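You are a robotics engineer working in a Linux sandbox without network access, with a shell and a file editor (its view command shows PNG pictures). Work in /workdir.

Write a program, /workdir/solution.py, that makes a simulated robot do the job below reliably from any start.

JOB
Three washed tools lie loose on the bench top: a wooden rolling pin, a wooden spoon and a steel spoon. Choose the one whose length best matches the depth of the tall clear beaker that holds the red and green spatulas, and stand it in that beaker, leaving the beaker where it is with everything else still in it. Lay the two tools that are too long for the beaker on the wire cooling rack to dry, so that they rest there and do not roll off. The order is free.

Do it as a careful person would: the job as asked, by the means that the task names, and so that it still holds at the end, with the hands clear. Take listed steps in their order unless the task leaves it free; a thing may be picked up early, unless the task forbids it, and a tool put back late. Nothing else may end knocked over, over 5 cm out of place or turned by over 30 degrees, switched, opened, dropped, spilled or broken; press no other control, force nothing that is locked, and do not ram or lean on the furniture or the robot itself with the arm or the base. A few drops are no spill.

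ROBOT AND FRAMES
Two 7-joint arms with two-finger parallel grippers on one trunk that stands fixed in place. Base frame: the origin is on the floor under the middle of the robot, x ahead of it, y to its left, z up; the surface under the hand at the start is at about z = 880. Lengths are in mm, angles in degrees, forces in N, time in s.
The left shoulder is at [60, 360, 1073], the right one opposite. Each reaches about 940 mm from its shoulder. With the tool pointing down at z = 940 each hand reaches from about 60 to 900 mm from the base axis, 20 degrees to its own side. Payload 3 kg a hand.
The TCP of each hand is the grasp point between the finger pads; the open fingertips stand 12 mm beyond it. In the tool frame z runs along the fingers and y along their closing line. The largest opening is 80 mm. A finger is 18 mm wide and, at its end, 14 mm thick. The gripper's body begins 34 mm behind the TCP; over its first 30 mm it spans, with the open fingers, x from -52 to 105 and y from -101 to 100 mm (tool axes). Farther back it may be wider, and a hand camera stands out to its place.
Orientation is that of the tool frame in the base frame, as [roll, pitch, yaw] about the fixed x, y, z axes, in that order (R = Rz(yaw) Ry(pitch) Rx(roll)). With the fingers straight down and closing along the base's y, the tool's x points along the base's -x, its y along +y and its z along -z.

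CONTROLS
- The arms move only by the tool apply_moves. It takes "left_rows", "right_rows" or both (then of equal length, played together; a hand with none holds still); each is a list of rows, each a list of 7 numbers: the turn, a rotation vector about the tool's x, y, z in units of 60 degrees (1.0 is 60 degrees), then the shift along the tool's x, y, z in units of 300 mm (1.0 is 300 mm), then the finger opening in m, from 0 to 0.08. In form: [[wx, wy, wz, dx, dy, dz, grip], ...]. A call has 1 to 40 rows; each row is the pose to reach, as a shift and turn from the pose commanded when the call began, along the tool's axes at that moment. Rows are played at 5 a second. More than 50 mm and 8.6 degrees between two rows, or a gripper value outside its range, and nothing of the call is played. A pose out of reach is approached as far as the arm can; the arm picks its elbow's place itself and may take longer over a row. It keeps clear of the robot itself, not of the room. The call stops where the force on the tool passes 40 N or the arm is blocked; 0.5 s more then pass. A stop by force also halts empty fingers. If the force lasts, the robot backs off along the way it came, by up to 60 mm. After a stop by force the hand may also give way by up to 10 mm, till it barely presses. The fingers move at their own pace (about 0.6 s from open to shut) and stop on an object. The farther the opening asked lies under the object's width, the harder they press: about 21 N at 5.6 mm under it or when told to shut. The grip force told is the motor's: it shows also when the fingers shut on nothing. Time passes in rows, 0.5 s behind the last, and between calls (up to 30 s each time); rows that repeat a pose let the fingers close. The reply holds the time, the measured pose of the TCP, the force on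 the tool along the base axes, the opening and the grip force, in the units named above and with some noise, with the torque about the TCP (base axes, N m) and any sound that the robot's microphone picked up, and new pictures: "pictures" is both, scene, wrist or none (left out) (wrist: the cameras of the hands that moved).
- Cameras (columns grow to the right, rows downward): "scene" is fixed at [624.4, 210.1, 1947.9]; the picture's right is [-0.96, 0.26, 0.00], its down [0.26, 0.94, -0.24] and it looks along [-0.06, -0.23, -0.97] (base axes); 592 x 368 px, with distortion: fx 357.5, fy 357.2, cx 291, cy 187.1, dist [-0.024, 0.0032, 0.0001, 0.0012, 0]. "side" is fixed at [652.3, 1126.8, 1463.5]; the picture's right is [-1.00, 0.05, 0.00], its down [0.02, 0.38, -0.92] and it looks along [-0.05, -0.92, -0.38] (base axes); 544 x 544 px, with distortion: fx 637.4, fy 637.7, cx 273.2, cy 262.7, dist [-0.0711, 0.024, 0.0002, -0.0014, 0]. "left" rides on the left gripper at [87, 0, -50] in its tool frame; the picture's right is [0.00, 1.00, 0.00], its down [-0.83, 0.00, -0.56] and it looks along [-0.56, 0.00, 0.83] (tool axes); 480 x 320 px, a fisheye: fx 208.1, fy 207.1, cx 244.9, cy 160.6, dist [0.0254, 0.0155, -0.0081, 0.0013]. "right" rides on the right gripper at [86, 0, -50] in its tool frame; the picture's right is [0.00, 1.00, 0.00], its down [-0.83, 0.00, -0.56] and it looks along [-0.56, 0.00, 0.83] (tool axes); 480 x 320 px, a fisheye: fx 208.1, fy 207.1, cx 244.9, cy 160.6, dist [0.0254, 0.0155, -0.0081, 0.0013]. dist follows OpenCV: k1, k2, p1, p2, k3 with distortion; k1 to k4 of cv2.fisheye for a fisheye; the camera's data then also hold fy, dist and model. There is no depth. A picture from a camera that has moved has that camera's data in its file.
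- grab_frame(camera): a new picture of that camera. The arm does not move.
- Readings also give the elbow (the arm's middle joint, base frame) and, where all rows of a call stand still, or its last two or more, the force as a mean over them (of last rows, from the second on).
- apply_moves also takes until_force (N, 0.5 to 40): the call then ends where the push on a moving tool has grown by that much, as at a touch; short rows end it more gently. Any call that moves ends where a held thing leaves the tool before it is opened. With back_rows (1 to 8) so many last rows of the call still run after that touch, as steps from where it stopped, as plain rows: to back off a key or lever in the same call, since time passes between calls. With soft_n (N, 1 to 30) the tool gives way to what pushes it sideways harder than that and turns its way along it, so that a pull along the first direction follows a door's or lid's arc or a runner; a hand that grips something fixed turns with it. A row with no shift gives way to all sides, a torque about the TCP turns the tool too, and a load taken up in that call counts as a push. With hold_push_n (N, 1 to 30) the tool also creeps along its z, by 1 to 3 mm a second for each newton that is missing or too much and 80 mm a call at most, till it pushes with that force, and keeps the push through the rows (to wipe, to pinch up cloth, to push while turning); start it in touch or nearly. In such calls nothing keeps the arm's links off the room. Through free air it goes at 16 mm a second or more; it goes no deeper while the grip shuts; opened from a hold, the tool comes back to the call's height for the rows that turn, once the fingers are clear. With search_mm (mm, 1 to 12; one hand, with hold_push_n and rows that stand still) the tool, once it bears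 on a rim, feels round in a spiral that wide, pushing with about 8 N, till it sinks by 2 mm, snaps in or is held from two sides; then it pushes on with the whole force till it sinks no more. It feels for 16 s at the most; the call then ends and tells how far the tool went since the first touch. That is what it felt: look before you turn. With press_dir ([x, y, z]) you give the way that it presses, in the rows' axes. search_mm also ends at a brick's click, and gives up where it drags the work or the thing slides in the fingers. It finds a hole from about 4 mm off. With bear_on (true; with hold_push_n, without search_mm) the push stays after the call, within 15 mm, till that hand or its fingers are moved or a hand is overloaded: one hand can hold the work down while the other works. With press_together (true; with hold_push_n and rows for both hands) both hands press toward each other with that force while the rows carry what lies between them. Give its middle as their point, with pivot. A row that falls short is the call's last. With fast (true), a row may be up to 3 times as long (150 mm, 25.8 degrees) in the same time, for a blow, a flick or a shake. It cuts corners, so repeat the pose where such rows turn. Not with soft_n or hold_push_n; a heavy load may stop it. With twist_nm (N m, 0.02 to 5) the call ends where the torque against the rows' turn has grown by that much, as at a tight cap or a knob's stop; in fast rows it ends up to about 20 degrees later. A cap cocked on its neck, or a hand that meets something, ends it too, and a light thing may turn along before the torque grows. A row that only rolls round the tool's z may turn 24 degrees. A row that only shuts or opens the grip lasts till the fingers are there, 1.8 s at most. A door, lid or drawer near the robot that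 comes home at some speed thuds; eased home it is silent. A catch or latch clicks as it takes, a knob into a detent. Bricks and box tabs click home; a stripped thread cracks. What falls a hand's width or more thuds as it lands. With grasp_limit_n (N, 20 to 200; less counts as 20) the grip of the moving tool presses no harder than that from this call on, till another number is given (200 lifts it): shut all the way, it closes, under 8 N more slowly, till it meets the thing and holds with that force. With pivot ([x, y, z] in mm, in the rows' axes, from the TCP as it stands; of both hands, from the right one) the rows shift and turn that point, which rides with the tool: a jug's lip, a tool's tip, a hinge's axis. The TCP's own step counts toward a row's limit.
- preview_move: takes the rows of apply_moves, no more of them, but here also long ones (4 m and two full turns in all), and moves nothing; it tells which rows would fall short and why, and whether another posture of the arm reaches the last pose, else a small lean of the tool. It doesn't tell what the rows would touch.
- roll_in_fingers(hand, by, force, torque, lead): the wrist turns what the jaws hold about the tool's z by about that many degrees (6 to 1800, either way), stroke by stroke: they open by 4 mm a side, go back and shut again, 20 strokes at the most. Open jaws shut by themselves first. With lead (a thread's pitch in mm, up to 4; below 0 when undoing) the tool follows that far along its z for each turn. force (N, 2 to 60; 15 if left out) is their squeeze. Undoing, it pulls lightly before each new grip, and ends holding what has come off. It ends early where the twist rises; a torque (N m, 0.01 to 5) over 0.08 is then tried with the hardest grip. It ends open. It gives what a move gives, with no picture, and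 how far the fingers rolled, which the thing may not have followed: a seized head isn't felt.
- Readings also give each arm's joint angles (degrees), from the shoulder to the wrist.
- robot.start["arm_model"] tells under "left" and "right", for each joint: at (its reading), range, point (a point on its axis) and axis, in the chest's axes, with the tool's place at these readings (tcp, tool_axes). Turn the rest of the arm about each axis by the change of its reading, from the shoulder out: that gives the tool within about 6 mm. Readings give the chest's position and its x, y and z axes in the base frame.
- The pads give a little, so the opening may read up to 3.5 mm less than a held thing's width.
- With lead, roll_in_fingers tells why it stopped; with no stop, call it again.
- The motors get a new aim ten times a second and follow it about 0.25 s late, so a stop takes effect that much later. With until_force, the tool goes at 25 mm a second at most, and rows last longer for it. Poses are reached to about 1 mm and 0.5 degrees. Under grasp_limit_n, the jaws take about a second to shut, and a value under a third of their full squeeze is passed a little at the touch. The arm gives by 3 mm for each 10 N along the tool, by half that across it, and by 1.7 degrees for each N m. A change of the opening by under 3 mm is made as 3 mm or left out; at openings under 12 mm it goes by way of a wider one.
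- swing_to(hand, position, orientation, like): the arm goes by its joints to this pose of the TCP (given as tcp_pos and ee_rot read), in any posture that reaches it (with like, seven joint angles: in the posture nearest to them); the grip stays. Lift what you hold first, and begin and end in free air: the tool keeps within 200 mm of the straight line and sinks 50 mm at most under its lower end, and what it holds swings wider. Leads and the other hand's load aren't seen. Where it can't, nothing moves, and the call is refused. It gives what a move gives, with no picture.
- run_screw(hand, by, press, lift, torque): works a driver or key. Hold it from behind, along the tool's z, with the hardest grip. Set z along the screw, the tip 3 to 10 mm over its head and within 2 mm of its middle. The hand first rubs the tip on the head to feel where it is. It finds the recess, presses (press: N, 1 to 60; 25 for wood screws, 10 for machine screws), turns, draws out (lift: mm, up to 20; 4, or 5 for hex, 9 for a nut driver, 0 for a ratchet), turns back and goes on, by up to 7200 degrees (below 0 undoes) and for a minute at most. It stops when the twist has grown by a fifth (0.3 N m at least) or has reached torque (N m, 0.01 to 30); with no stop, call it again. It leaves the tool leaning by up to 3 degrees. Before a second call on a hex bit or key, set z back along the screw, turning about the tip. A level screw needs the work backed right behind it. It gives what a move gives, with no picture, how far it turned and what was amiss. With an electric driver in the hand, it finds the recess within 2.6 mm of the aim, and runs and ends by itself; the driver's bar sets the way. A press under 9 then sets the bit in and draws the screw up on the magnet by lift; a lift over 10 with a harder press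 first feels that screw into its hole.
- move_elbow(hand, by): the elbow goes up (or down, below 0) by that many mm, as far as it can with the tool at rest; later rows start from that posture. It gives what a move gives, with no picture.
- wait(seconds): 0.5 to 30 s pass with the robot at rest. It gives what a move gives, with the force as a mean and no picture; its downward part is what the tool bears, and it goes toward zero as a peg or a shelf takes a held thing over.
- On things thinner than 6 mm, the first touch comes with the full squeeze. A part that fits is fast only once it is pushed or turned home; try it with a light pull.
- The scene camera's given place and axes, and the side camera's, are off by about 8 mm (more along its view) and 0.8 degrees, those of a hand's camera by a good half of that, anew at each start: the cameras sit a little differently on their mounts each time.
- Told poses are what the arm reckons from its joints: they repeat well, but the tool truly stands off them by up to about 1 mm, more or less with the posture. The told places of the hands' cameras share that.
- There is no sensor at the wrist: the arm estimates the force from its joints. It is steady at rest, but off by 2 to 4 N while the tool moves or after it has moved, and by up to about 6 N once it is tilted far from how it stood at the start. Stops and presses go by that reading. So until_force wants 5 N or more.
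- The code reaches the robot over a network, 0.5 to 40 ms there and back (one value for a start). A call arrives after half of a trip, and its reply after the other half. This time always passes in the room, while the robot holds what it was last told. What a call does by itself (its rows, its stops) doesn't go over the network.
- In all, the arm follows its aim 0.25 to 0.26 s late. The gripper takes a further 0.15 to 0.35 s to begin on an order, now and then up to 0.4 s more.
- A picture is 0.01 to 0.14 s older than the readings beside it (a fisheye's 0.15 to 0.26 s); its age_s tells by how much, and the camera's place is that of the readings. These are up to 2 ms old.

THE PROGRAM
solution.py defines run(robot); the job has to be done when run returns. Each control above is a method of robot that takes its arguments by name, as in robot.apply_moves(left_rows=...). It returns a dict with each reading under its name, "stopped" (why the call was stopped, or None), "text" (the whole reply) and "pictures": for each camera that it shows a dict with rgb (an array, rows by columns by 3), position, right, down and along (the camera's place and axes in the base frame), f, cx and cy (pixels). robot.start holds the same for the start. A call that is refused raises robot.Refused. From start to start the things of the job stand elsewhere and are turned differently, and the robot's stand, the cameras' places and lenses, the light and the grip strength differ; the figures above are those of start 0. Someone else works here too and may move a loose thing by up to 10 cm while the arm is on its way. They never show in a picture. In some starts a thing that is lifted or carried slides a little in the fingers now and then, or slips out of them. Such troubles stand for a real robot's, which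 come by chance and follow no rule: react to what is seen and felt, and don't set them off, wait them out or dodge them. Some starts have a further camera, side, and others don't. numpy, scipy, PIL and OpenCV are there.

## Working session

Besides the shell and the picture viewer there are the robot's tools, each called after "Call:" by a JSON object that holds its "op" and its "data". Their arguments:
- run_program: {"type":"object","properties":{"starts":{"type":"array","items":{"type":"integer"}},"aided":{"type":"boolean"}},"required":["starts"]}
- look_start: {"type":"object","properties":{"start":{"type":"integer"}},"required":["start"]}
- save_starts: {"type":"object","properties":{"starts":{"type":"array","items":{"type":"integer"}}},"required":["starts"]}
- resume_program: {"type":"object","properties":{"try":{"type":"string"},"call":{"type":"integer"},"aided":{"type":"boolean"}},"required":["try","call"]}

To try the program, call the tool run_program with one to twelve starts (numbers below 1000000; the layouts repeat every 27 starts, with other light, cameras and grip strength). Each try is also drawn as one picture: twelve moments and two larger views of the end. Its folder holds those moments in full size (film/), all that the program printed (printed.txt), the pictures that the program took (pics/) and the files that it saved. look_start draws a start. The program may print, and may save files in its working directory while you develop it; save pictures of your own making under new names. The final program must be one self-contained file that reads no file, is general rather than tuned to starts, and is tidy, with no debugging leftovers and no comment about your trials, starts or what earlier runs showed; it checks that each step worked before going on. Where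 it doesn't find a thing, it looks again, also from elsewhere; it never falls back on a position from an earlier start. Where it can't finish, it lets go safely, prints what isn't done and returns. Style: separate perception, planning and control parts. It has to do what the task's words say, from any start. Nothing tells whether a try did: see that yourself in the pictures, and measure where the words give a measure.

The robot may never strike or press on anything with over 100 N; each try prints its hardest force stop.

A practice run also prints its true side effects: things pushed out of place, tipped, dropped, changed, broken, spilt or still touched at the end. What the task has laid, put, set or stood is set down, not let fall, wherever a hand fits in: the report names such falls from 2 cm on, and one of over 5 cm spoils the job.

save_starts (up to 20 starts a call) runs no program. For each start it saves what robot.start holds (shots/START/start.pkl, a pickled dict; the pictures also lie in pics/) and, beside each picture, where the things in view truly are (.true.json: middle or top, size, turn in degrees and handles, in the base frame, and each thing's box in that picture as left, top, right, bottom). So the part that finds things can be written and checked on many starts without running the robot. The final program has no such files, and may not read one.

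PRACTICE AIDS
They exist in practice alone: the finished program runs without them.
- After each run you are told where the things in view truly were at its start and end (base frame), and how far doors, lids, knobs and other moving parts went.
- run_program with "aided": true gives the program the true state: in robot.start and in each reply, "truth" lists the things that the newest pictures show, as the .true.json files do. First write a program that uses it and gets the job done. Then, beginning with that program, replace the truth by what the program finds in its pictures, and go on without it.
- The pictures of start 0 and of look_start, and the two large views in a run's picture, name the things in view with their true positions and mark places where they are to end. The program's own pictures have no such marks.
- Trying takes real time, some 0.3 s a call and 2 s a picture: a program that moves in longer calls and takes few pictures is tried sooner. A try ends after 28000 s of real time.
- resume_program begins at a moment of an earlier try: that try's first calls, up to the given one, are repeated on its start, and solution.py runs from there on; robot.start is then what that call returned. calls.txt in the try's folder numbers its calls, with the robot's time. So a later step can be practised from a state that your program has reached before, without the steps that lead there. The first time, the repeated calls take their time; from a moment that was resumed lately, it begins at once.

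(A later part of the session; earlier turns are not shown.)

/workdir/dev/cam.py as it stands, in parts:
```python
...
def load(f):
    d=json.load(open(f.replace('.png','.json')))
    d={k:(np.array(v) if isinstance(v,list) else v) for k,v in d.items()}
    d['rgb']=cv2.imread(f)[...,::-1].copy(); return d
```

View /tmp/a.png

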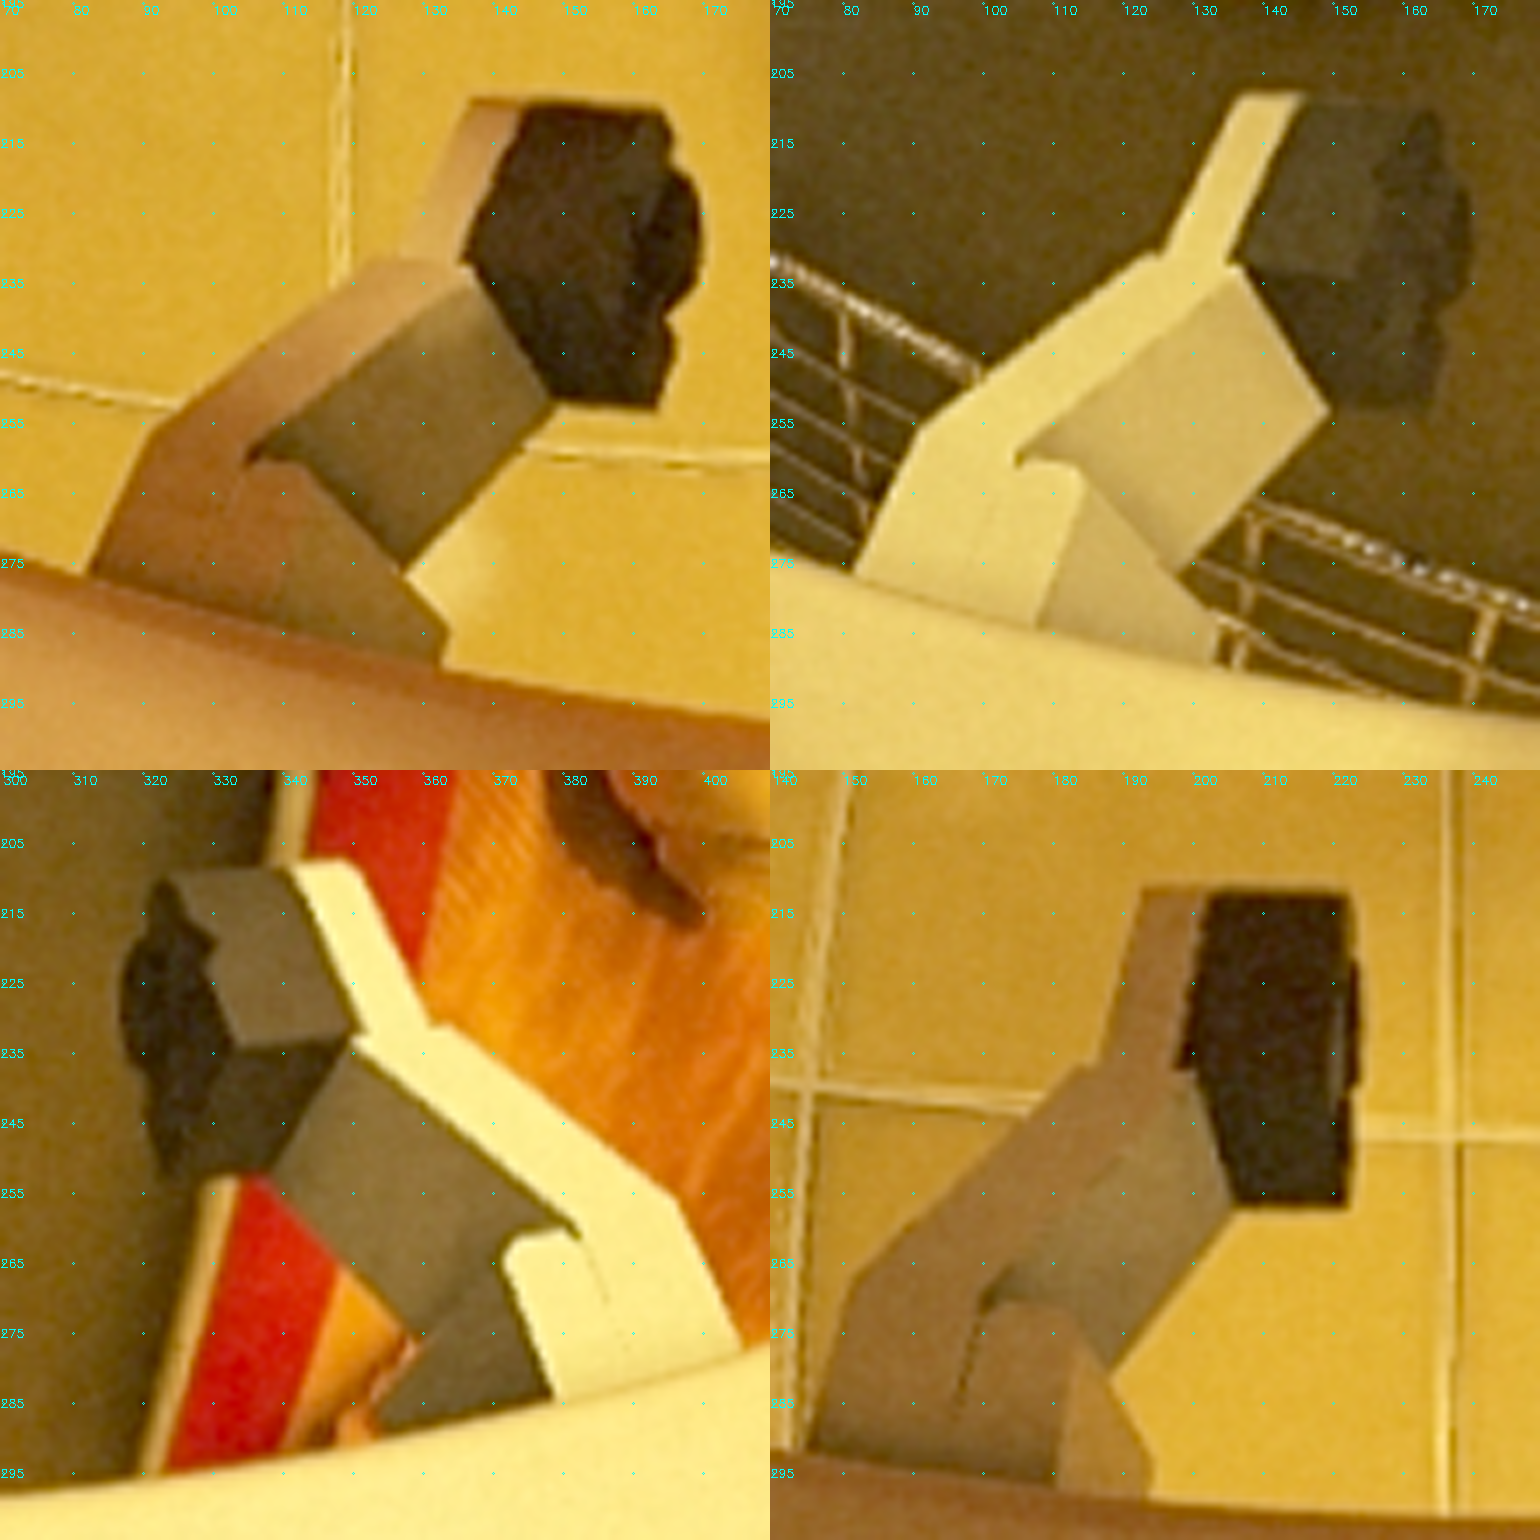

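```bash
cd /workdir; ls; ls dev runs; cat dev/base.py; cat dev/cam.py; cat dev/kin.py; cat dev/mont.py
```

```text
dev
pics
runs
shots
solution.py
start0
dev:
base.py
cam.py
ex1.py
ex2.py
ex3.py
ex4.py
kin.py
mont.py
summ.py

runs:
003_start0
004_start0
005_start0
006_start0
007_start0
import numpy as np, cv2, pickle
from scipy.spatial.transform import Rotation as Rot
def unit(v): v=np.asarray(v,float); return v/np.linalg.norm(v)
def frame(az,tilt):
    """camera side toward az+180, fingers tilted toward az by tilt"""
    R0=np.diag([-1.,1,-1])
    return (Rot.from_euler('z',az,degrees=True)*Rot.from_euler('y',-tilt,degrees=True)).as_matrix()@R0
class Arm:
    def __init__(s,robot,side,st): s.r=robot; s.side=side; s.st=st; s.grip=80
    def pose(s):
        d=s.st[0]
        return np.array(d[s.side+'_tcp_pos']),Rot.from_euler('xyz',d[s.side+'_ee_rot'],degrees=True).as_matrix()
    def rows(s,p,R,step=45,deg=8):
        p0,R0=s.pose(); d=R0.T@(np.array(p)-p0); w=Rot.from_matrix(R0.T@R).as_rotvec(degrees=True)
        n=max(1,int(np.ceil(max(np.linalg.norm(d)/step,np.linalg.norm(w)/deg))))
        return [[*(w*k/n/60),*(d*k/n/300),s.grip/1000] for k in range(1,n+1)]
    def go(s,p,R=None,step=45,deg=8,hold=1,**kw):
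        if R is None: R=s.pose()[1]
        rows=s.rows(p,R,step,deg); rows+= [rows[-1]]*hold
        rows=[[float(x) for x in r] for r in rows]
        r=s.r.apply_moves(**{s.side+'_rows':rows[:40]},**kw); s.st[0]=r
        q,Q=s.pose()
        print(s.side,'go',np.round(p),'err',np.round(q-p,1),round(np.degrees(Rot.from_matrix(Q.T@R).magnitude()),1),r['stopped'],r[s.side+'_joint angles'],r[s.side+'_ft_force'],r[s.side+'_width'])
        return r
    def look(s,name):
        r=s.r.grab_frame(camera=s.side)
        pickle.dump({'pic':r['pictures'][s.side],'pose':s.pose(),'truth':r.get('truth')},open(name+'.pkl','wb'))
        return r
    def set(s,w,n=2,**kw):
        s.grip=w
        r=s.r.apply_moves(**{s.side+'_rows':[[0,0,0,0,0,0,w/1000]]*n},**kw); s.st[0]=r
        print(s.side,'grip',w,r[s.side+'_width'],r[s.side+'_gripper_force'],r[s.side+'_ft_force'],r['stopped']); return r
def T(r,name):
    for t in r['truth']:
        if t['name']==name: return t
def show(robot,name,cam='scene'):
    r=robot.grab_frame(camera=cam); t=T(r,name); print('   ',name,t and (t['centre'],t['yaw'],t['tilt'],t['foot_top_z'])); return t
def dirv(a): return np.array([np.cos(np.radians(a)),np.sin(np.radians(a)),0])
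Z=np.array([0,0,1.])
import numpy as np, cv2, pickle, json
def project(p,X):
    X=np.asarray(X,float); d=X-p['position']
    x=d@p['right']; y=d@p['down']; z=d@p['along']; k=p['dist']
    if p['model']=='fisheye':
        r=np.hypot(x,y)+1e-9; t=np.arctan2(r,z); t2=t*t
        s=t*(1+t2*(k[0]+t2*(k[1]+t2*(k[2]+t2*k[3]))))/r
        u=x*s; v=y*s
    else:
        a=x/z;b=y/z;r2=a*a+b*b; s=1+r2*(k[0]+r2*(k[1]+r2*k[4]))
        u=a*s+2*k[2]*a*b+k[3]*(r2+2*a*a); v=b*s+k[2]*(r2+2*b*b)+2*k[3]*a*b
    return np.stack([u*p['f']+p['cx'],v*p['fy']+p['cy']],-1)
def ray(p,uv):
    uv=np.asarray(uv,float).reshape(-1,1,2); K=np.array([[p['f'],0,p['cx']],[0,p['fy'],p['cy']],[0,0,1]])
    n=(cv2.fisheye.undistortPoints(uv,K,np.array(p['dist'])) if p['model']=='fisheye' else cv2.undistortPoints(uv,K,np.array(p['dist']))).reshape(-1,2)
    d=n[:,:1]*p['right']+n[:,1:]*p['down']+p['along']
    return (d/np.linalg.norm(d,axis=1,keepdims=True)).squeeze()
def tri(obs):
    A=np.zeros((3,3));b=np.zeros(3)
    for p,uv in obs:
        d=ray(p,uv);M=np.eye(3)-np.outer(d,d);A+=M;b+=M@p['position']
    return np.linalg.solve(A,b)
def plane(p,o,a,b,na,nb,res=1):
    I,J=np.meshgrid(np.arange(na)*res,np.arange(nb)*res)
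    X=np.array(o)+I[...,None]*np.array(a)+J[...,None]*np.array(b)
    uv=project(p,X).astype(np.float32)
    return cv2.remap(p['rgb'],uv[...,0],uv[...,1],cv2.INTER_CUBIC)
def load(f):
    d=json.load(open(f.replace('.png','.json')))
    d={k:(np.array(v) if isinstance(v,list) else v) for k,v in d.items()}
    d['rgb']=cv2.imread(f)[...,::-1].copy(); return d
import numpy as np
from scipy.spatial.transform import Rotation
from scipy.optimize import least_squares
def rod(a,t):
    K=np.array([[0,-a[2],a[1]],[a[2],0,-a[0]],[-a[1],a[0],0]]); return np.eye(3)+np.sin(t)*K+(1-np.cos(t))*K@K
class Kin:
    def __init__(s,start,side):
        m=start['arm_model'][side]; c=np.array(start['chest position'])
        s.q0=np.radians(m['at']); s.lim=np.radians(m['range']); s.pt=np.array(m['point'])+c
        s.ax=np.array(m['axis']); s.ax/=np.linalg.norm(s.ax,axis=1,keepdims=True)
        s.p=np.array(m['tcp'])+c; s.R=np.array(m['tool_axes']).T
    def fk(s,q):
        R=np.eye(3);t=np.zeros(3);P=[];A=[]
        for i in range(7):
            P.append(R@s.pt[i]+t);A.append(R@s.ax[i])
            Q=rod(s.ax[i],q[i]-s.q0[i]); t=t+R@(s.pt[i]-Q@s.pt[i]); R=R@Q
        return R@s.p+t,R@s.R,np.array(P),np.array(A)
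    def ik(s,p,R,q,it=60,w=0.15):
        q=q.copy(); mid=s.lim.mean(1); half=np.ptp(s.lim,axis=1)/2
        for k in range(it):
            t,Q,P,A=s.fk(q)
            e=np.r_[(p-t)/300,Rotation.from_matrix(R@Q.T).as_rotvec()]
            J=np.vstack([np.cross(A,t-P).T/300,A.T])
            Ji=J.T@np.linalg.inv(J@J.T+1e-3*np.eye(6))
            x=(q-mid)/half
            g=-w*(x**5*2+0.15*x*np.array([1,0,1,0,0,0,0])) if k<it-12 else 0*x
            d=Ji@e+(np.eye(7)-Ji@J)@g
            q=np.clip(q+d*min(1,0.4/np.abs(d).max()),s.lim[:,0],s.lim[:,1])
        t,Q,P,A=s.fk(q)
        err=np.linalg.norm(p-t)+100*Rotation.from_matrix(R@Q.T).magnitude()
        return q,err,np.degrees(np.minimum(q-s.lim[:,0],s.lim[:,1]-q).min()),P
    def best(s,p,R):
        out=[]
        for q7 in (-130,-30,70):
          for q5 in (-70,0,70):
            r=s.ik(np.array(p,float),R,np.radians([10,20,0,100,q5,50,q7]))
            if r[1]<1.5: out.append(r)
        return max(out,key=lambda r:r[2]) if out else None
import sys,cv2,numpy as np
def montage(ims,cols,labels=None):
    h=max(i.shape[0] for i in ims); w=max(i.shape[1] for i in ims)
    rows=(len(ims)+cols-1)//cols
    M=np.zeros((rows*h,cols*w,3),np.uint8)
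    for k,i in enumerate(ims):
        r,c=divmod(k,cols)
        if i.ndim==2: i=cv2.cvtColor(i,cv2.COLOR_GRAY2BGR)
        M[r*h:r*h+i.shape[0],c*w:c*w+i.shape[1]]=i
        if labels: cv2.putText(M,str(labels[k]),(c*w+4,r*h+16),0,0.55,(0,255,0),2)
    return M
if __name__=='__main__':
    out=sys.argv[1]; cols=int(sys.argv[2]); sc=float(sys.argv[3])
    ims=[cv2.resize(cv2.imread(f),None,fx=sc,fy=sc,interpolation=cv2.INTER_CUBIC if sc>1 else cv2.INTER_AREA) for f in sys.argv[4:]]
    cv2.imwrite(out,montage(ims,cols,['/'.join(f.split('/')[-3::2]) for f in sys.argv[4:]]))
```

```bash
cd /workdir; cat dev/ex3.py dev/ex4.py; cat shots/0/pics/000_scene.true.json | head -c 3000
```

```text
def run(robot):
    st=[robot.start]; L=Arm(robot,'left',st); R=Arm(robot,'right',st)
    L.go([480,200,1200])
    c=np.array([450,-45-5.5,880.])
    R.grip=30
    R.go(c+150*Z,frame(90,0)); R.look('pre'); R.go(c+25*Z); R.go(c+5*Z,step=2,until_force=6); p,_=R.pose(); print('touch',p)
    R.go(c+13.5*Z); R.set(0,4); R.look('g0'); R.go(c+120*Z); R.look('g1'); show(robot,'spoon')
    H=np.array([600,-50,1120.])
    R.go(H-85*Z,frame(90,90)); R.look('g2'); show(robot,'spoon','right')
    L.grip=30
    RL=frame(0,52)
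    L.go(H-RL[:,2]*130+30*Z,RL); L.look('h0'); L.go(H-RL[:,2]*50); L.look('h1')
    robot.grab_frame(camera='side')
    print(robot.preview_move(left_rows=L.rows(H,RL,10))['text'])
    L.go(H,RL,step=10); L.look('h2'); R.look('h2r')
    show(robot,'spoon','side')
def run(robot):
    st=[robot.wait(seconds=0.5)]; L=Arm(robot,'left',st); R=Arm(robot,'right',st)
    L.grip=30; R.grip=0
    H=np.array([600,-39.5,1120.]); RL=frame(0,52)
    L.go(H,RL); L.set(0,4); L.look('k0'); show(robot,'spoon','right')
    R.set(30,3); p,Q=R.pose(); R.go(p-Q[:,2]*40); show(robot,'spoon','right'); L.look('k1')
    R.go(p-Q[:,2]*100+50*Z); R.look('k2'); t=show(robot,'spoon','right')
    R.go([500,-300,1100],frame(0,0)); L.look('k3')
    u=dirv(32);v=dirv(122); c=np.array([890,253,0.])
    L.go(c-150*u+1200*Z,frame(32,57)); L.look('k4'); show(robot,'spoon','side')
    L.go(c-52*u+12*v+1245*Z,frame(32,64)); L.look('k5'); show(robot,'spoon','side')
    L.go(c-40*u+12*v+1180*Z,frame(32,60),step=15); L.look('k6'); show(robot,'spoon','side')
    L.go(c-26*u+12*v+1110*Z,frame(32,57),step=5,until_force=5); L.look('k7'); show(robot,'spoon','side')
    L.go(c-26*u+12*v+1054*Z,frame(32,57),step=3,until_force=5); L.look('k8'); show(robot,'spoon','side')
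    L.set(20,3); L.look('k9'); show(robot,'spoon','side'); p,Q=L.pose()
    L.go(p-Q[:,2]*60+10*Z,step=10); L.look('k10'); show(robot,'spoon','side')
    L.go(c-90*u+1230*Z,frame(32,30)); L.look('k11')
{"time_s": 0.0, "things": [{"name": "spoon", "centre": [450.0, -45.0, 889.0], "size": [189.0, 39.0, 18.0], "yaw": -90.0, "tilt": 0, "foot_top_z": [880.0, 898.0], "handles": [[450.0, -19.0, 888.0]], "box": [307, 146, 326, 204]}, {"name": "beaker", "top": [890.0, 253.0, 884.0], "size": [60.0, 60.0], "yaw": -90.0}, {"name": "rolling pin", "centre": [492.0, -436.0, 908.0], "size": [420.0, 55.0, 55.0], "yaw": -9.0, "tilt": 0, "foot_top_z": [880.0, 935.0], "handles": [[324.0, -409.0, 908.0], [660.0, -463.0, 908.0]], "box": [208, 52, 339, 77]}, {"name": "rack", "top": [739.0, -159.0, 898.0], "size": [380.0, 240.0], "yaw": -20.0}, {"name": "wooden spoon", "centre": [343.0, -118.0, 888.0], "size": [299.0, 48.0, 16.0], "yaw": -98.0, "tilt": 0, "foot_top_z": [880.0, 896.0], "handles": [[352.0, -59.0, 886.0]], "box": [333, 101, 351, 165]}, {"name": "raw croissant", "centre": [686.0, 148.0, 908.0], "corners": [[751.0, 134.0, 893.0], [676.0, 192.0, 905.0], [631.0, 145.0, 894.0], [684.0, 111.0, 908.0]], "top_z": 950.0, "box": [235, 243, 271, 274]}, {"name": "raw croissant", "centre": [573.0, 271.0, 908.0], "corners": [[621.0, 283.0, 893.0], [556.0, 310.0, 905.0], [523.0, 251.0, 900.0], [573.0, 234.0, 903.0]], "top_z": 946.0}, {"name": "raw croissant", "centre": [476.0, 164.0, 907.0], "corners": [[531.0, 169.0, 896.0], [466.0, 205.0, 903.0], [426.0, 148.0, 898.0], [504.0, 135.0, 902.0]], "top_z": 942.0}, {"name": "large baking tray", "centre": [486.0, 289.0, 893.0], "size": [654.0, 451.0, 25.0], "yaw": 1.0, "tilt": 0, "foot_top_z": [880.0, 905.0], "box": [210, 208, 478, 380]}, {"name": "stiff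 baking liner", "centre": [486.0, 289.0, 882.0], "size": [619.0, 416.0, 1.0], "yaw": 1.0, "tilt": 0, "foot_top_z": [881.0, 882.0], "box": [218, 203, 467, 380]}, {"name": "spatula", "centre": [866.0, 285.0, 1008.0], "size": [250.0, 50.0, 9.0], "yaw": -60.0, "tilt": 99, "foot_top_z": [884.0, 1132.0], "box": [186, 315, 210, 352]}, {"name": "raw croissant", "centre": [410.0, 295.0, 909.0], "corners": [[465.0, 316.0, 897.0], [385.0, 331.0, 906.0], [359.0, 266.0, 888.0], [432.0, 264.0, 905.0]], "top_z": 946.0, "box": [347, 281, 384, 300]}, {"name": "raw croissant", "centre": [664.0, 414.0, 911.0], "corners": [[733.0, 424.0, 898.0], [645.0, 456.0, 908.0], [611.0, 396.0, 893.0], [662.0, 375.0, 909.0]], "top_z": 953.0, "box": [264, 336, 309, 374]}, {"name": "spatula", "centre": [911.0, 220.0, 1008.0], "size": [250.0, 50.0, 9.0], "yaw": 122.0, "tilt": 80, "foot_top_z": [884.0, 1132.0], "box": [147, 302, 197, 318]}, {"name": "raw croissant", "centre": [503.0, 410.0, 907.0], "corners": [[559.0, 432.0, 892.0], [486.0, 448.0, 907.0], [453.0, 375.0, 892.0], [511.0, 374.0, 914.0]], "top_z": 947.0, "box": [328, 314, 364, 352]}, {"name": "tool beaker", "centre": [890.0, 253.0, 966.0], "size": [112.0, 109.0, 172.0], "yaw": -90.0, "tilt": 0, "foot_top_z": [880.0, 1052.0], "box": [156, 298, 214, 349]}]}
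```

View /workdir/start0/pics/000_scene.png

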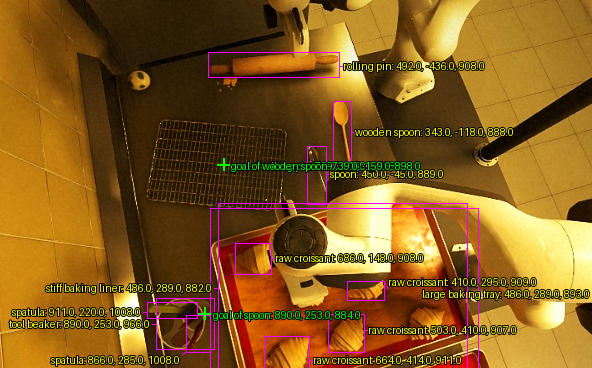

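```bash
cd /workdir; cat > dev/lay.py <<'E'
import json,glob,pickle,numpy as np
def truth(s):
    T={}
    for f in sorted(glob.glob(f'shots/{s}/pics/*.true.json')):
        for t in json.load(open(f))['things']: T.setdefault(t['name'],t)
    return T
if __name__=='__main__':
  for s in range(27):
    T=truth(s); st=pickle.load(open(f'shots/{s}/start.pkl','rb'))
    g=lambda n:(tuple(int(v) for v in (T[n].get('centre') or T[n].get('top'))[:2])+(int(T[n]['yaw']),)) if n in T else None
    print(s,'pin',g('rolling pin'),'ws',g('wooden spoon'),'ss',g('spoon'),'rack',g('rack'),'bk',g('tool beaker'),'tray',g('large baking tray'),'side' in st['pictures'],np.round(st['left_tcp_pos']).astype(int),np.round(st['right_tcp_pos']).astype(int))
E
python3 dev/lay.py; python3 dev/mont.py /tmp/m.png 4 0.7 $(for i in 1 2 3 5 8 11 13 17 19 22 24 26; do echo shots/$i/pics/000_scene.png; done)
```

```text
0 pin (492, -436, -9) ws (343, -118, -98) ss (450, -45, -90) rack (739, -159, -20) bk (890, 253, -90) tray (486, 289, 1) True [ 595  175 1188] [ 475 -321 1211]
1 pin (415, -410, 6) ws (388, -288, 177) ss (340, -125, 91) rack (790, -220, -90) bk None tray (486, 239, 1) True [ 485    9 1185] [ 436 -427 1146]
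2 pin (455, -303, -90) ws (284, -257, -129) ss (395, -13, 14) rack (759, -143, 107) bk None tray (487, 339, 1) True [ 479   75 1208] [ 607 -336 1127]
3 pin (455, -253, -90) ws (400, -12, -90) ss (450, 55, -90) rack (754, -123, -73) bk (890, 353, -90) tray (486, 389, 1) True [ 597  192 1164] [ 452 -263 1209]
4 pin (474, -389, -13) ws (309, -11, 112) ss (488, -36, 112) rack (790, -70, -90) bk (890, 353, -90) tray (487, 389, 1) True [ 554  235 1172] [ 538 -237 1211]
5 pin (577, -501, -2) ws (605, -233, -91) ss (359, -226, 6) rack (875, -223, 98) bk None tray (536, 289, 1) True [ 549   98 1134] [ 475 -418 1112]
6 pin (436, -392, -18) ws (297, -113, -117) ss (562, -113, -112) rack (790, -170, -90) bk (890, 253, -90) tray (486, 289, 1) True [ 552  110 1137] [ 537 -356 1180]
7 pin (548, -395, -98) ws (336, -209, 103) ss (450, -45, -90) rack (846, -220, -96) bk (890, 253, -90) tray (486, 289, 1) True [ 670  155 1155] [ 566 -345 1204]
8 pin (421, -417, 24) ws (450, -112, -90) ss (600, -86, -168) rack (840, -170, -90) bk None tray None True [ 412  588 1125] [ 519 -349 1131]
9 pin (543, -559, -174) ws (404, -159, 80) ss (574, -130, -166) rack (840, -220, -90) bk (940, 203, -90) tray (537, 239, 1) True [ 630   96 1148] [ 469 -364 1185]
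10 pin (455, -353, -90) ws (235, -178, -84) ss (400, -50, 161) rack (758, -204, 161) bk None tray (487, 289, 1) True [ 332   50 1132] [ 406 -318 1122]
11 pin (485, -311, 92) ws (264, -257, 68) ss (569, -182, -94) rack (782, -164, 95) bk (890, 303, -90) tray (487, 339, 1) True [ 565  113 1130] [ 467 -301 1145]
12 pin (407, -371, 3) ws (400, -13, -90) ss (303, -86, 68) rack (732, -61, 156) bk (890, 353, -90) tray (487, 389, 1) True [ 611  237 1204] [ 506 -202 1193]
13 pin (386, -473, -158) ws (380, -194, 64) ss (546, -194, -93) rack (814, -233, -89) bk (890, 203, -90) tray (486, 239, 1) True [ 576  114 1124] [ 388 -346 1169]
14 pin (455, -353, -90) ws (400, -112, -90) ss (286, -113, -57) rack (739, -321, 4) bk None tray (486, 289, 1) True [ 334   33 1167] [ 477 -363 1112]
15 pin (421, -314, -15) ws (371, -66, -77) ss (532, -11, -40) rack (790, -70, -90) bk (890, 353, -90) tray (486, 389, 1) True [ 619  224 1190] [ 553 -301 1155]
16 pin (455, -303, -90) ws (258, -177, 102) ss (450, 5, -90) rack (679, -294, -73) bk None tray (486, 339, 1) True [ 334   42 1160] [ 537 -338 1180]
17 pin (523, -403, 175) ws (388, -180, -21) ss (311, 53, 11) rack (839, -133, -92) bk (890, 303, -90) tray (486, 339, 1) True [ 574  110 1158] [ 557 -361 1181]
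18 pin (510, -336, -89) ws (295, -210, -85) ss (526, -3, 48) rack (755, -312, 89) bk (890, 303, -90) tray (486, 339, 1) True [ 591  117 1167] [ 539 -344 1163]
19 pin (366, -288, -179) ws (472, -5, 104) ss (287, -28, 54) rack (850, -112, 93) bk (890, 353, -90) tray (486, 389, 1) True [ 546  231 1167] [ 497 -181 1182]
20 pin (595, -242, -178) ws (291, -41, -124) ss (450, 155, -90) rack (723, -20, 176) bk None tray (487, 489, 1) True [ 555  253 1135] [ 602 -145 1114]
21 pin (462, -392, 85) ws (284, -163, -102) ss (449, -54, -118) rack (794, -233, 110) bk None tray (486, 289, 1) True [ 474  101 1219] [ 579 -361 1179]
22 pin (545, -372, 90) ws (370, -164, 83) ss (550, -33, 16) rack (726, -298, -88) bk (890, 253, -90) tray (486, 289, 1) True [ 630  127 1113] [ 524 -345 1127]
23 pin (312, -296, -88) ws (450, -63, -90) ss (500, 5, -90) rack (794, -115, 155) bk None tray (537, 339, 1) True [ 560  123 1159] [ 483 -285 1115]
24 pin (523, -454, 168) ws (315, -141, 122) ss (575, -135, -92) rack (790, -170, -90) bk (890, 253, -90) tray (487, 289, 1) True [ 606  118 1115] [ 404 -324 1137]
25 pin (317, -252, -105) ws (629, -191, -107) ss (443, 50, -11) rack (840, -120, -90) bk None tray (536, 339, 1) True [ 526  119 1121] [ 567 -350 1206]
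26 pin (455, -353, -90) ws (367, -311, -93) ss (542, -74, -88) rack (821, -244, 93) bk None tray (486, 289, 1) True [ 523   29 1151] [ 483 -446 1147]
```

View /tmp/m.png

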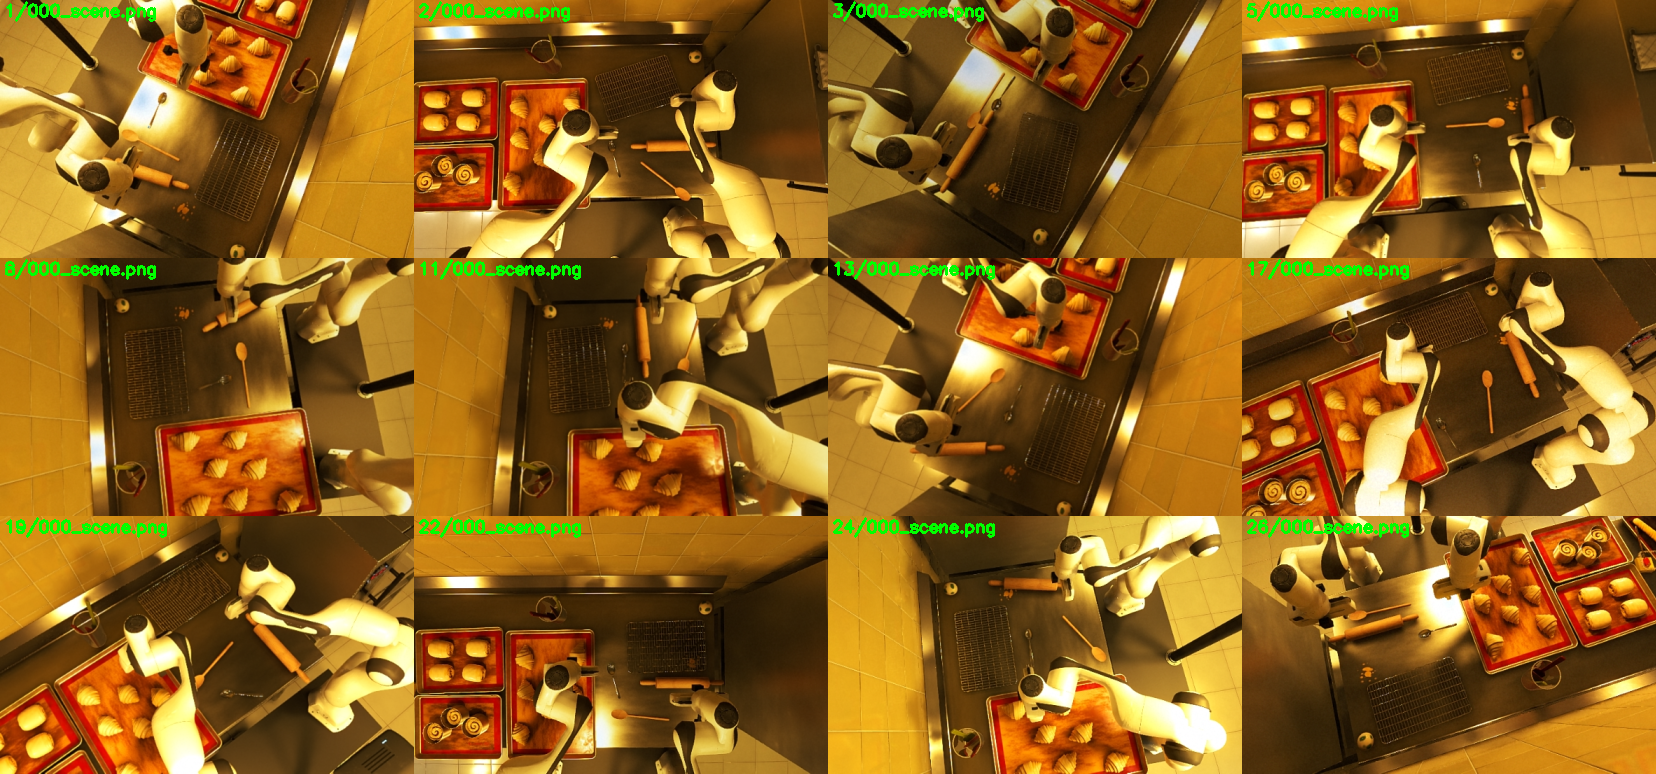

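```bash
cd /workdir; ls runs/007_start0 runs/007_start0/pics | head -60 | tr '\n' ' '; python3 dev/mont.py /tmp/m.png 3 1.0 runs/003_start0/pics/{015,017,019,021,024,027,030,035}_left.png runs/003_start0/pics/004_right.png
```

```text
runs/007_start0: calls.txt film film.png k0.pkl k1.pkl k10.pkl k11.pkl k2.pkl k3.pkl k4.pkl k5.pkl k6.pkl k7.pkl k8.pkl k9.pkl pics printed.txt solution.py  runs/007_start0/pics: 030_left.json 030_left.png 031_right.json 031_right.png 034_right.json 034_right.png 035_left.json 035_left.png 038_right.json 038_right.png 039_right.json 039_right.png 041_left.json 041_left.png 044_left.json 044_left.png 045_side.json 045_side.png 047_left.json 047_left.png 048_side.json 048_side.png 050_left.json 050_left.png 051_side.json 051_side.png 054_left.json 054_left.png 055_side.json 055_side.png 057_left.json 057_left.png 058_side.json 058_side.png 061_left.json 061_left.png 062_side.json 062_side.png 064_left.json 
```

View /tmp/m.png

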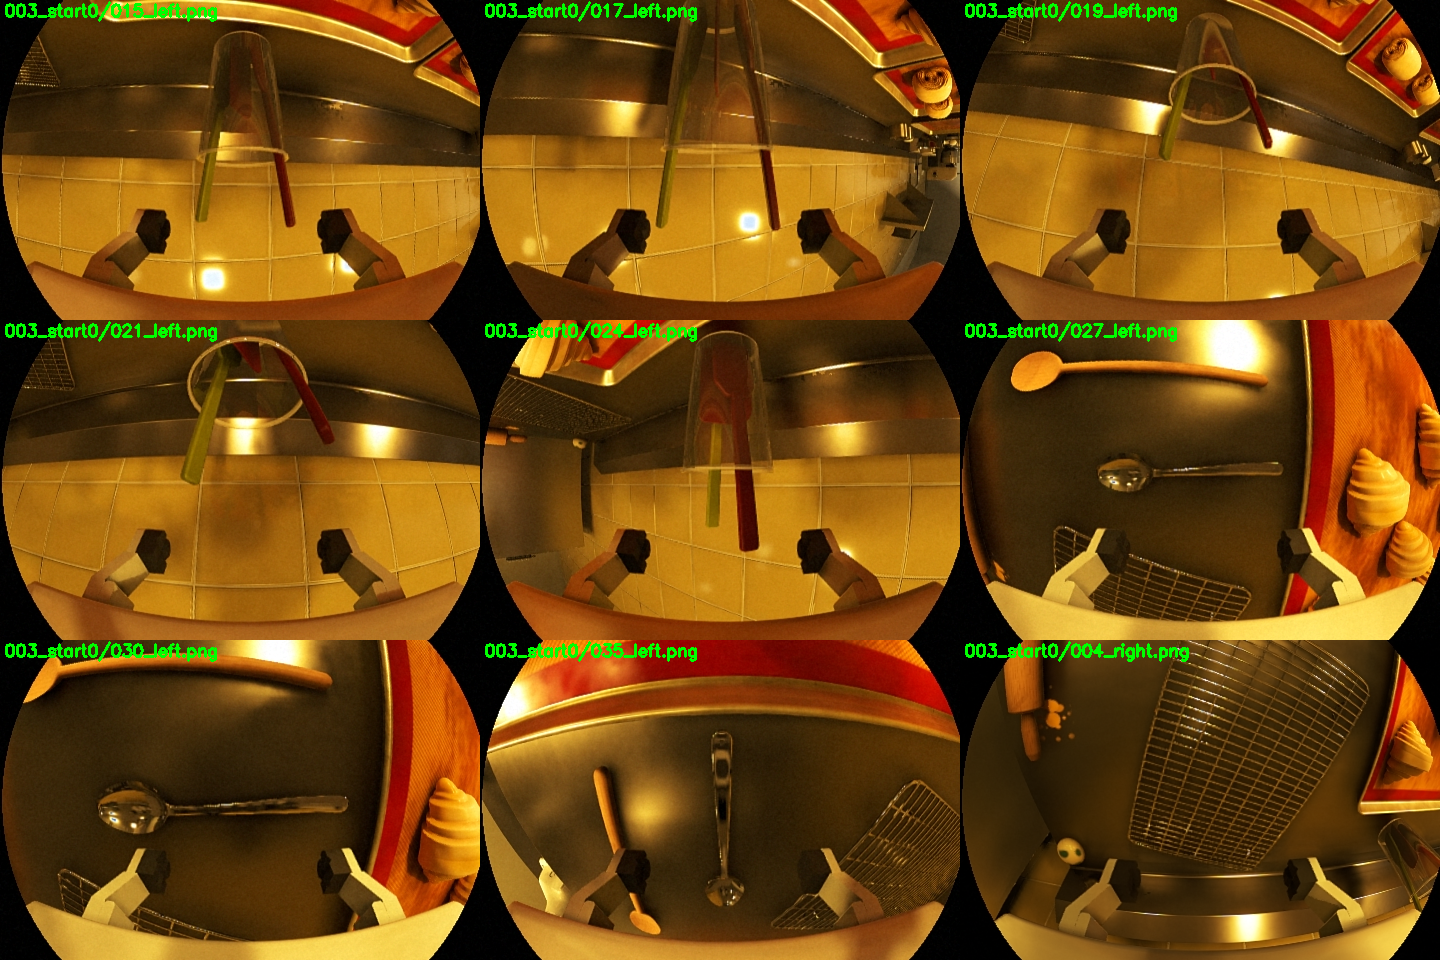

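```bash
cd /workdir; cat runs/007_start0/printed.txt | cut -c1-220 | head -40; cat runs/007_start0/pics/044_left.json; ls runs/007_start0/pics | grep -c true; head -30 runs/007_start0/calls.txt | cut -c1-200
```

```text
left go [ 600.  -40. 1120.] err [ 0.5 -0.2 -0.5] 0.3 None [-0.3, 9.1, 42.3, 114.1, -73.5, 37.9, 92.6] [2.4, -3.6, -2.1] 29.8
left grip 0 2.6 21.5 [2.2, -2.7, -2.1] None
    spoon ([600.0, -45.0, 1042.0], 99.0, 92, [947.0, 1137.0])
right grip 30 30.2 0.2 [-1.4, -1.0, 0.9] None
right go [ 600.  -89. 1035.] err [-0.3  0.2  0.1] 0.1 None [6.0, 18.5, 1.6, 121.6, 95.3, 84.4, -140.1] [-0.4, -0.5, 0.1] 30.2
    spoon ([600.0, -45.0, 1042.0], 100.0, 92, [947.0, 1137.0])
right go [ 600. -149. 1086.] err [ 0.3 -0.8 -0.1] 0.4 None [1.8, 12.5, -1.5, 122.6, 90.2, 89.6, -135.3] [-0.9, 0.5, 0.6] 30.2
    spoon ([600.0, -45.0, 1042.0], 100.0, 92, [947.0, 1137.0])
right go [ 500 -300 1100] err [ 0.5 -0.6 -1. ] 0.2 None [-17.6, -20.7, 23.2, 134.5, 9.0, 65.1, 0.4] [1.4, -2.0, 1.6] 30.2
left go [ 763.  174. 1200.] err [-1.   1.  -0.5] 0.2 None [-4.6, 16.1, 31.0, 94.7, -70.7, 55.4, 90.6] [1.1, -2.7, -1.7] 2.6
    spoon ([771.0, 173.0, 1123.0], 49.0, 91, [1027.0, 1219.0])
left go [ 840.  236. 1245.] err [-0.  -0.1  0.1] 0.3 None [-4.9, 24.9, 26.5, 79.4, -77.0, 52.5, 84.6] [-0.6, -2.6, -2.6] 2.6
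    spoon ([856.0, 239.0, 1170.0], 40.0, 92, [1073.0, 1267.0])
left go [ 850.  242. 1180.] err [ 0.4 -0.4  0. ] 0.4 None [-6.7, 28.9, 27.6, 81.2, -78.6, 50.6, 88.1] [1.7, -2.0, -0.5] 2.6
    spoon ([863.0, 243.0, 1104.0], 41.0, 91, [1007.0, 1200.0])
left go [ 862.  249. 1110.] err [-0.1 -0.4  0. ] 0.3 None [-6.2, 33.9, 25.5, 81.3, -79.7, 48.2, 90.7] [-0.3, -3.3, -1.5] 2.6
    spoon ([870.0, 248.0, 1034.0], 52.0, 92, [938.0, 1130.0])
left go [ 862.  249. 1054.] err [-0.2  0.4  1.2] 0.3 None [-6.3, 37.2, 25.0, 83.1, -84.9, 46.6, 96.9] [1.8, -4.1, -1.1] 2.6
    spoon ([870.0, 248.0, 978.0], 49.0, 91, [883.0, 1074.0])
left grip 20 19.5 0.1 [2.2, -4.6, 0.2] None
    spoon ([866.0, 251.0, 979.0], 17.0, 89, [883.0, 1075.0])
left go [ 819.  223. 1098.] err [-0.6  0.5 -0.7] 0.3 None [-6.2, 27.9, 26.8, 91.7, -81.5, 48.5, 97.7] [2.2, -4.8, -2.5] 19.6
    spoon ([861.0, 261.0, 977.0], -33.0, 81, [881.0, 1073.0])
left go [ 814.  205. 1230.] err [ 0.6 -0.2  0.4] 0.3 None [-4.8, 34.8, 36.1, 58.1, -45.3, 76.8, 59.7] [0.8, -1.9, -0.3] 19.6
{"position": [686.6, 127.4, 1153.5], "right": [-0.5321, 0.8467, -0.0017], "down": [-0.0176, -0.0091, 0.9998], "along": [0.8465, 0.5321, 0.0198], "f": 208.1, "cx": 244.9, "cy": 160.6, "fy": 207.1, "dist": [0.0254, 0.0155, -0.0081, 0.0013], "model": "fisheye", "age_s": 0.227}0
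1 1.4 s apply_moves
2 4.5 s apply_moves
3 4.5 s grab_frame
4 5.9 s apply_moves
5 8.2 s apply_moves
6 9.2 s apply_moves
7 10.9 s apply_moves
8 10.9 s grab_frame
9 12.2 s apply_moves
10 12.2 s grab_frame
11 12.2 s grab_frame
12 15.4 s apply_moves
13 15.4 s grab_frame
14 15.4 s grab_frame
15 17.6 s apply_moves
16 17.6 s grab_frame
17 18.9 s apply_moves
18 18.9 s grab_frame
19 18.9 s grab_frame
20 18.9 s preview_move
21 20.7 s apply_moves
22 21.7 s wait
23 22.6 s apply_moves
24 24.3 s apply_moves
25 24.3 s grab_frame
26 24.3 s grab_frame
27 25.9 s apply_moves
28 26.8 s apply_moves
29 26.8 s grab_frame
30 26.8 s grab_frame
```

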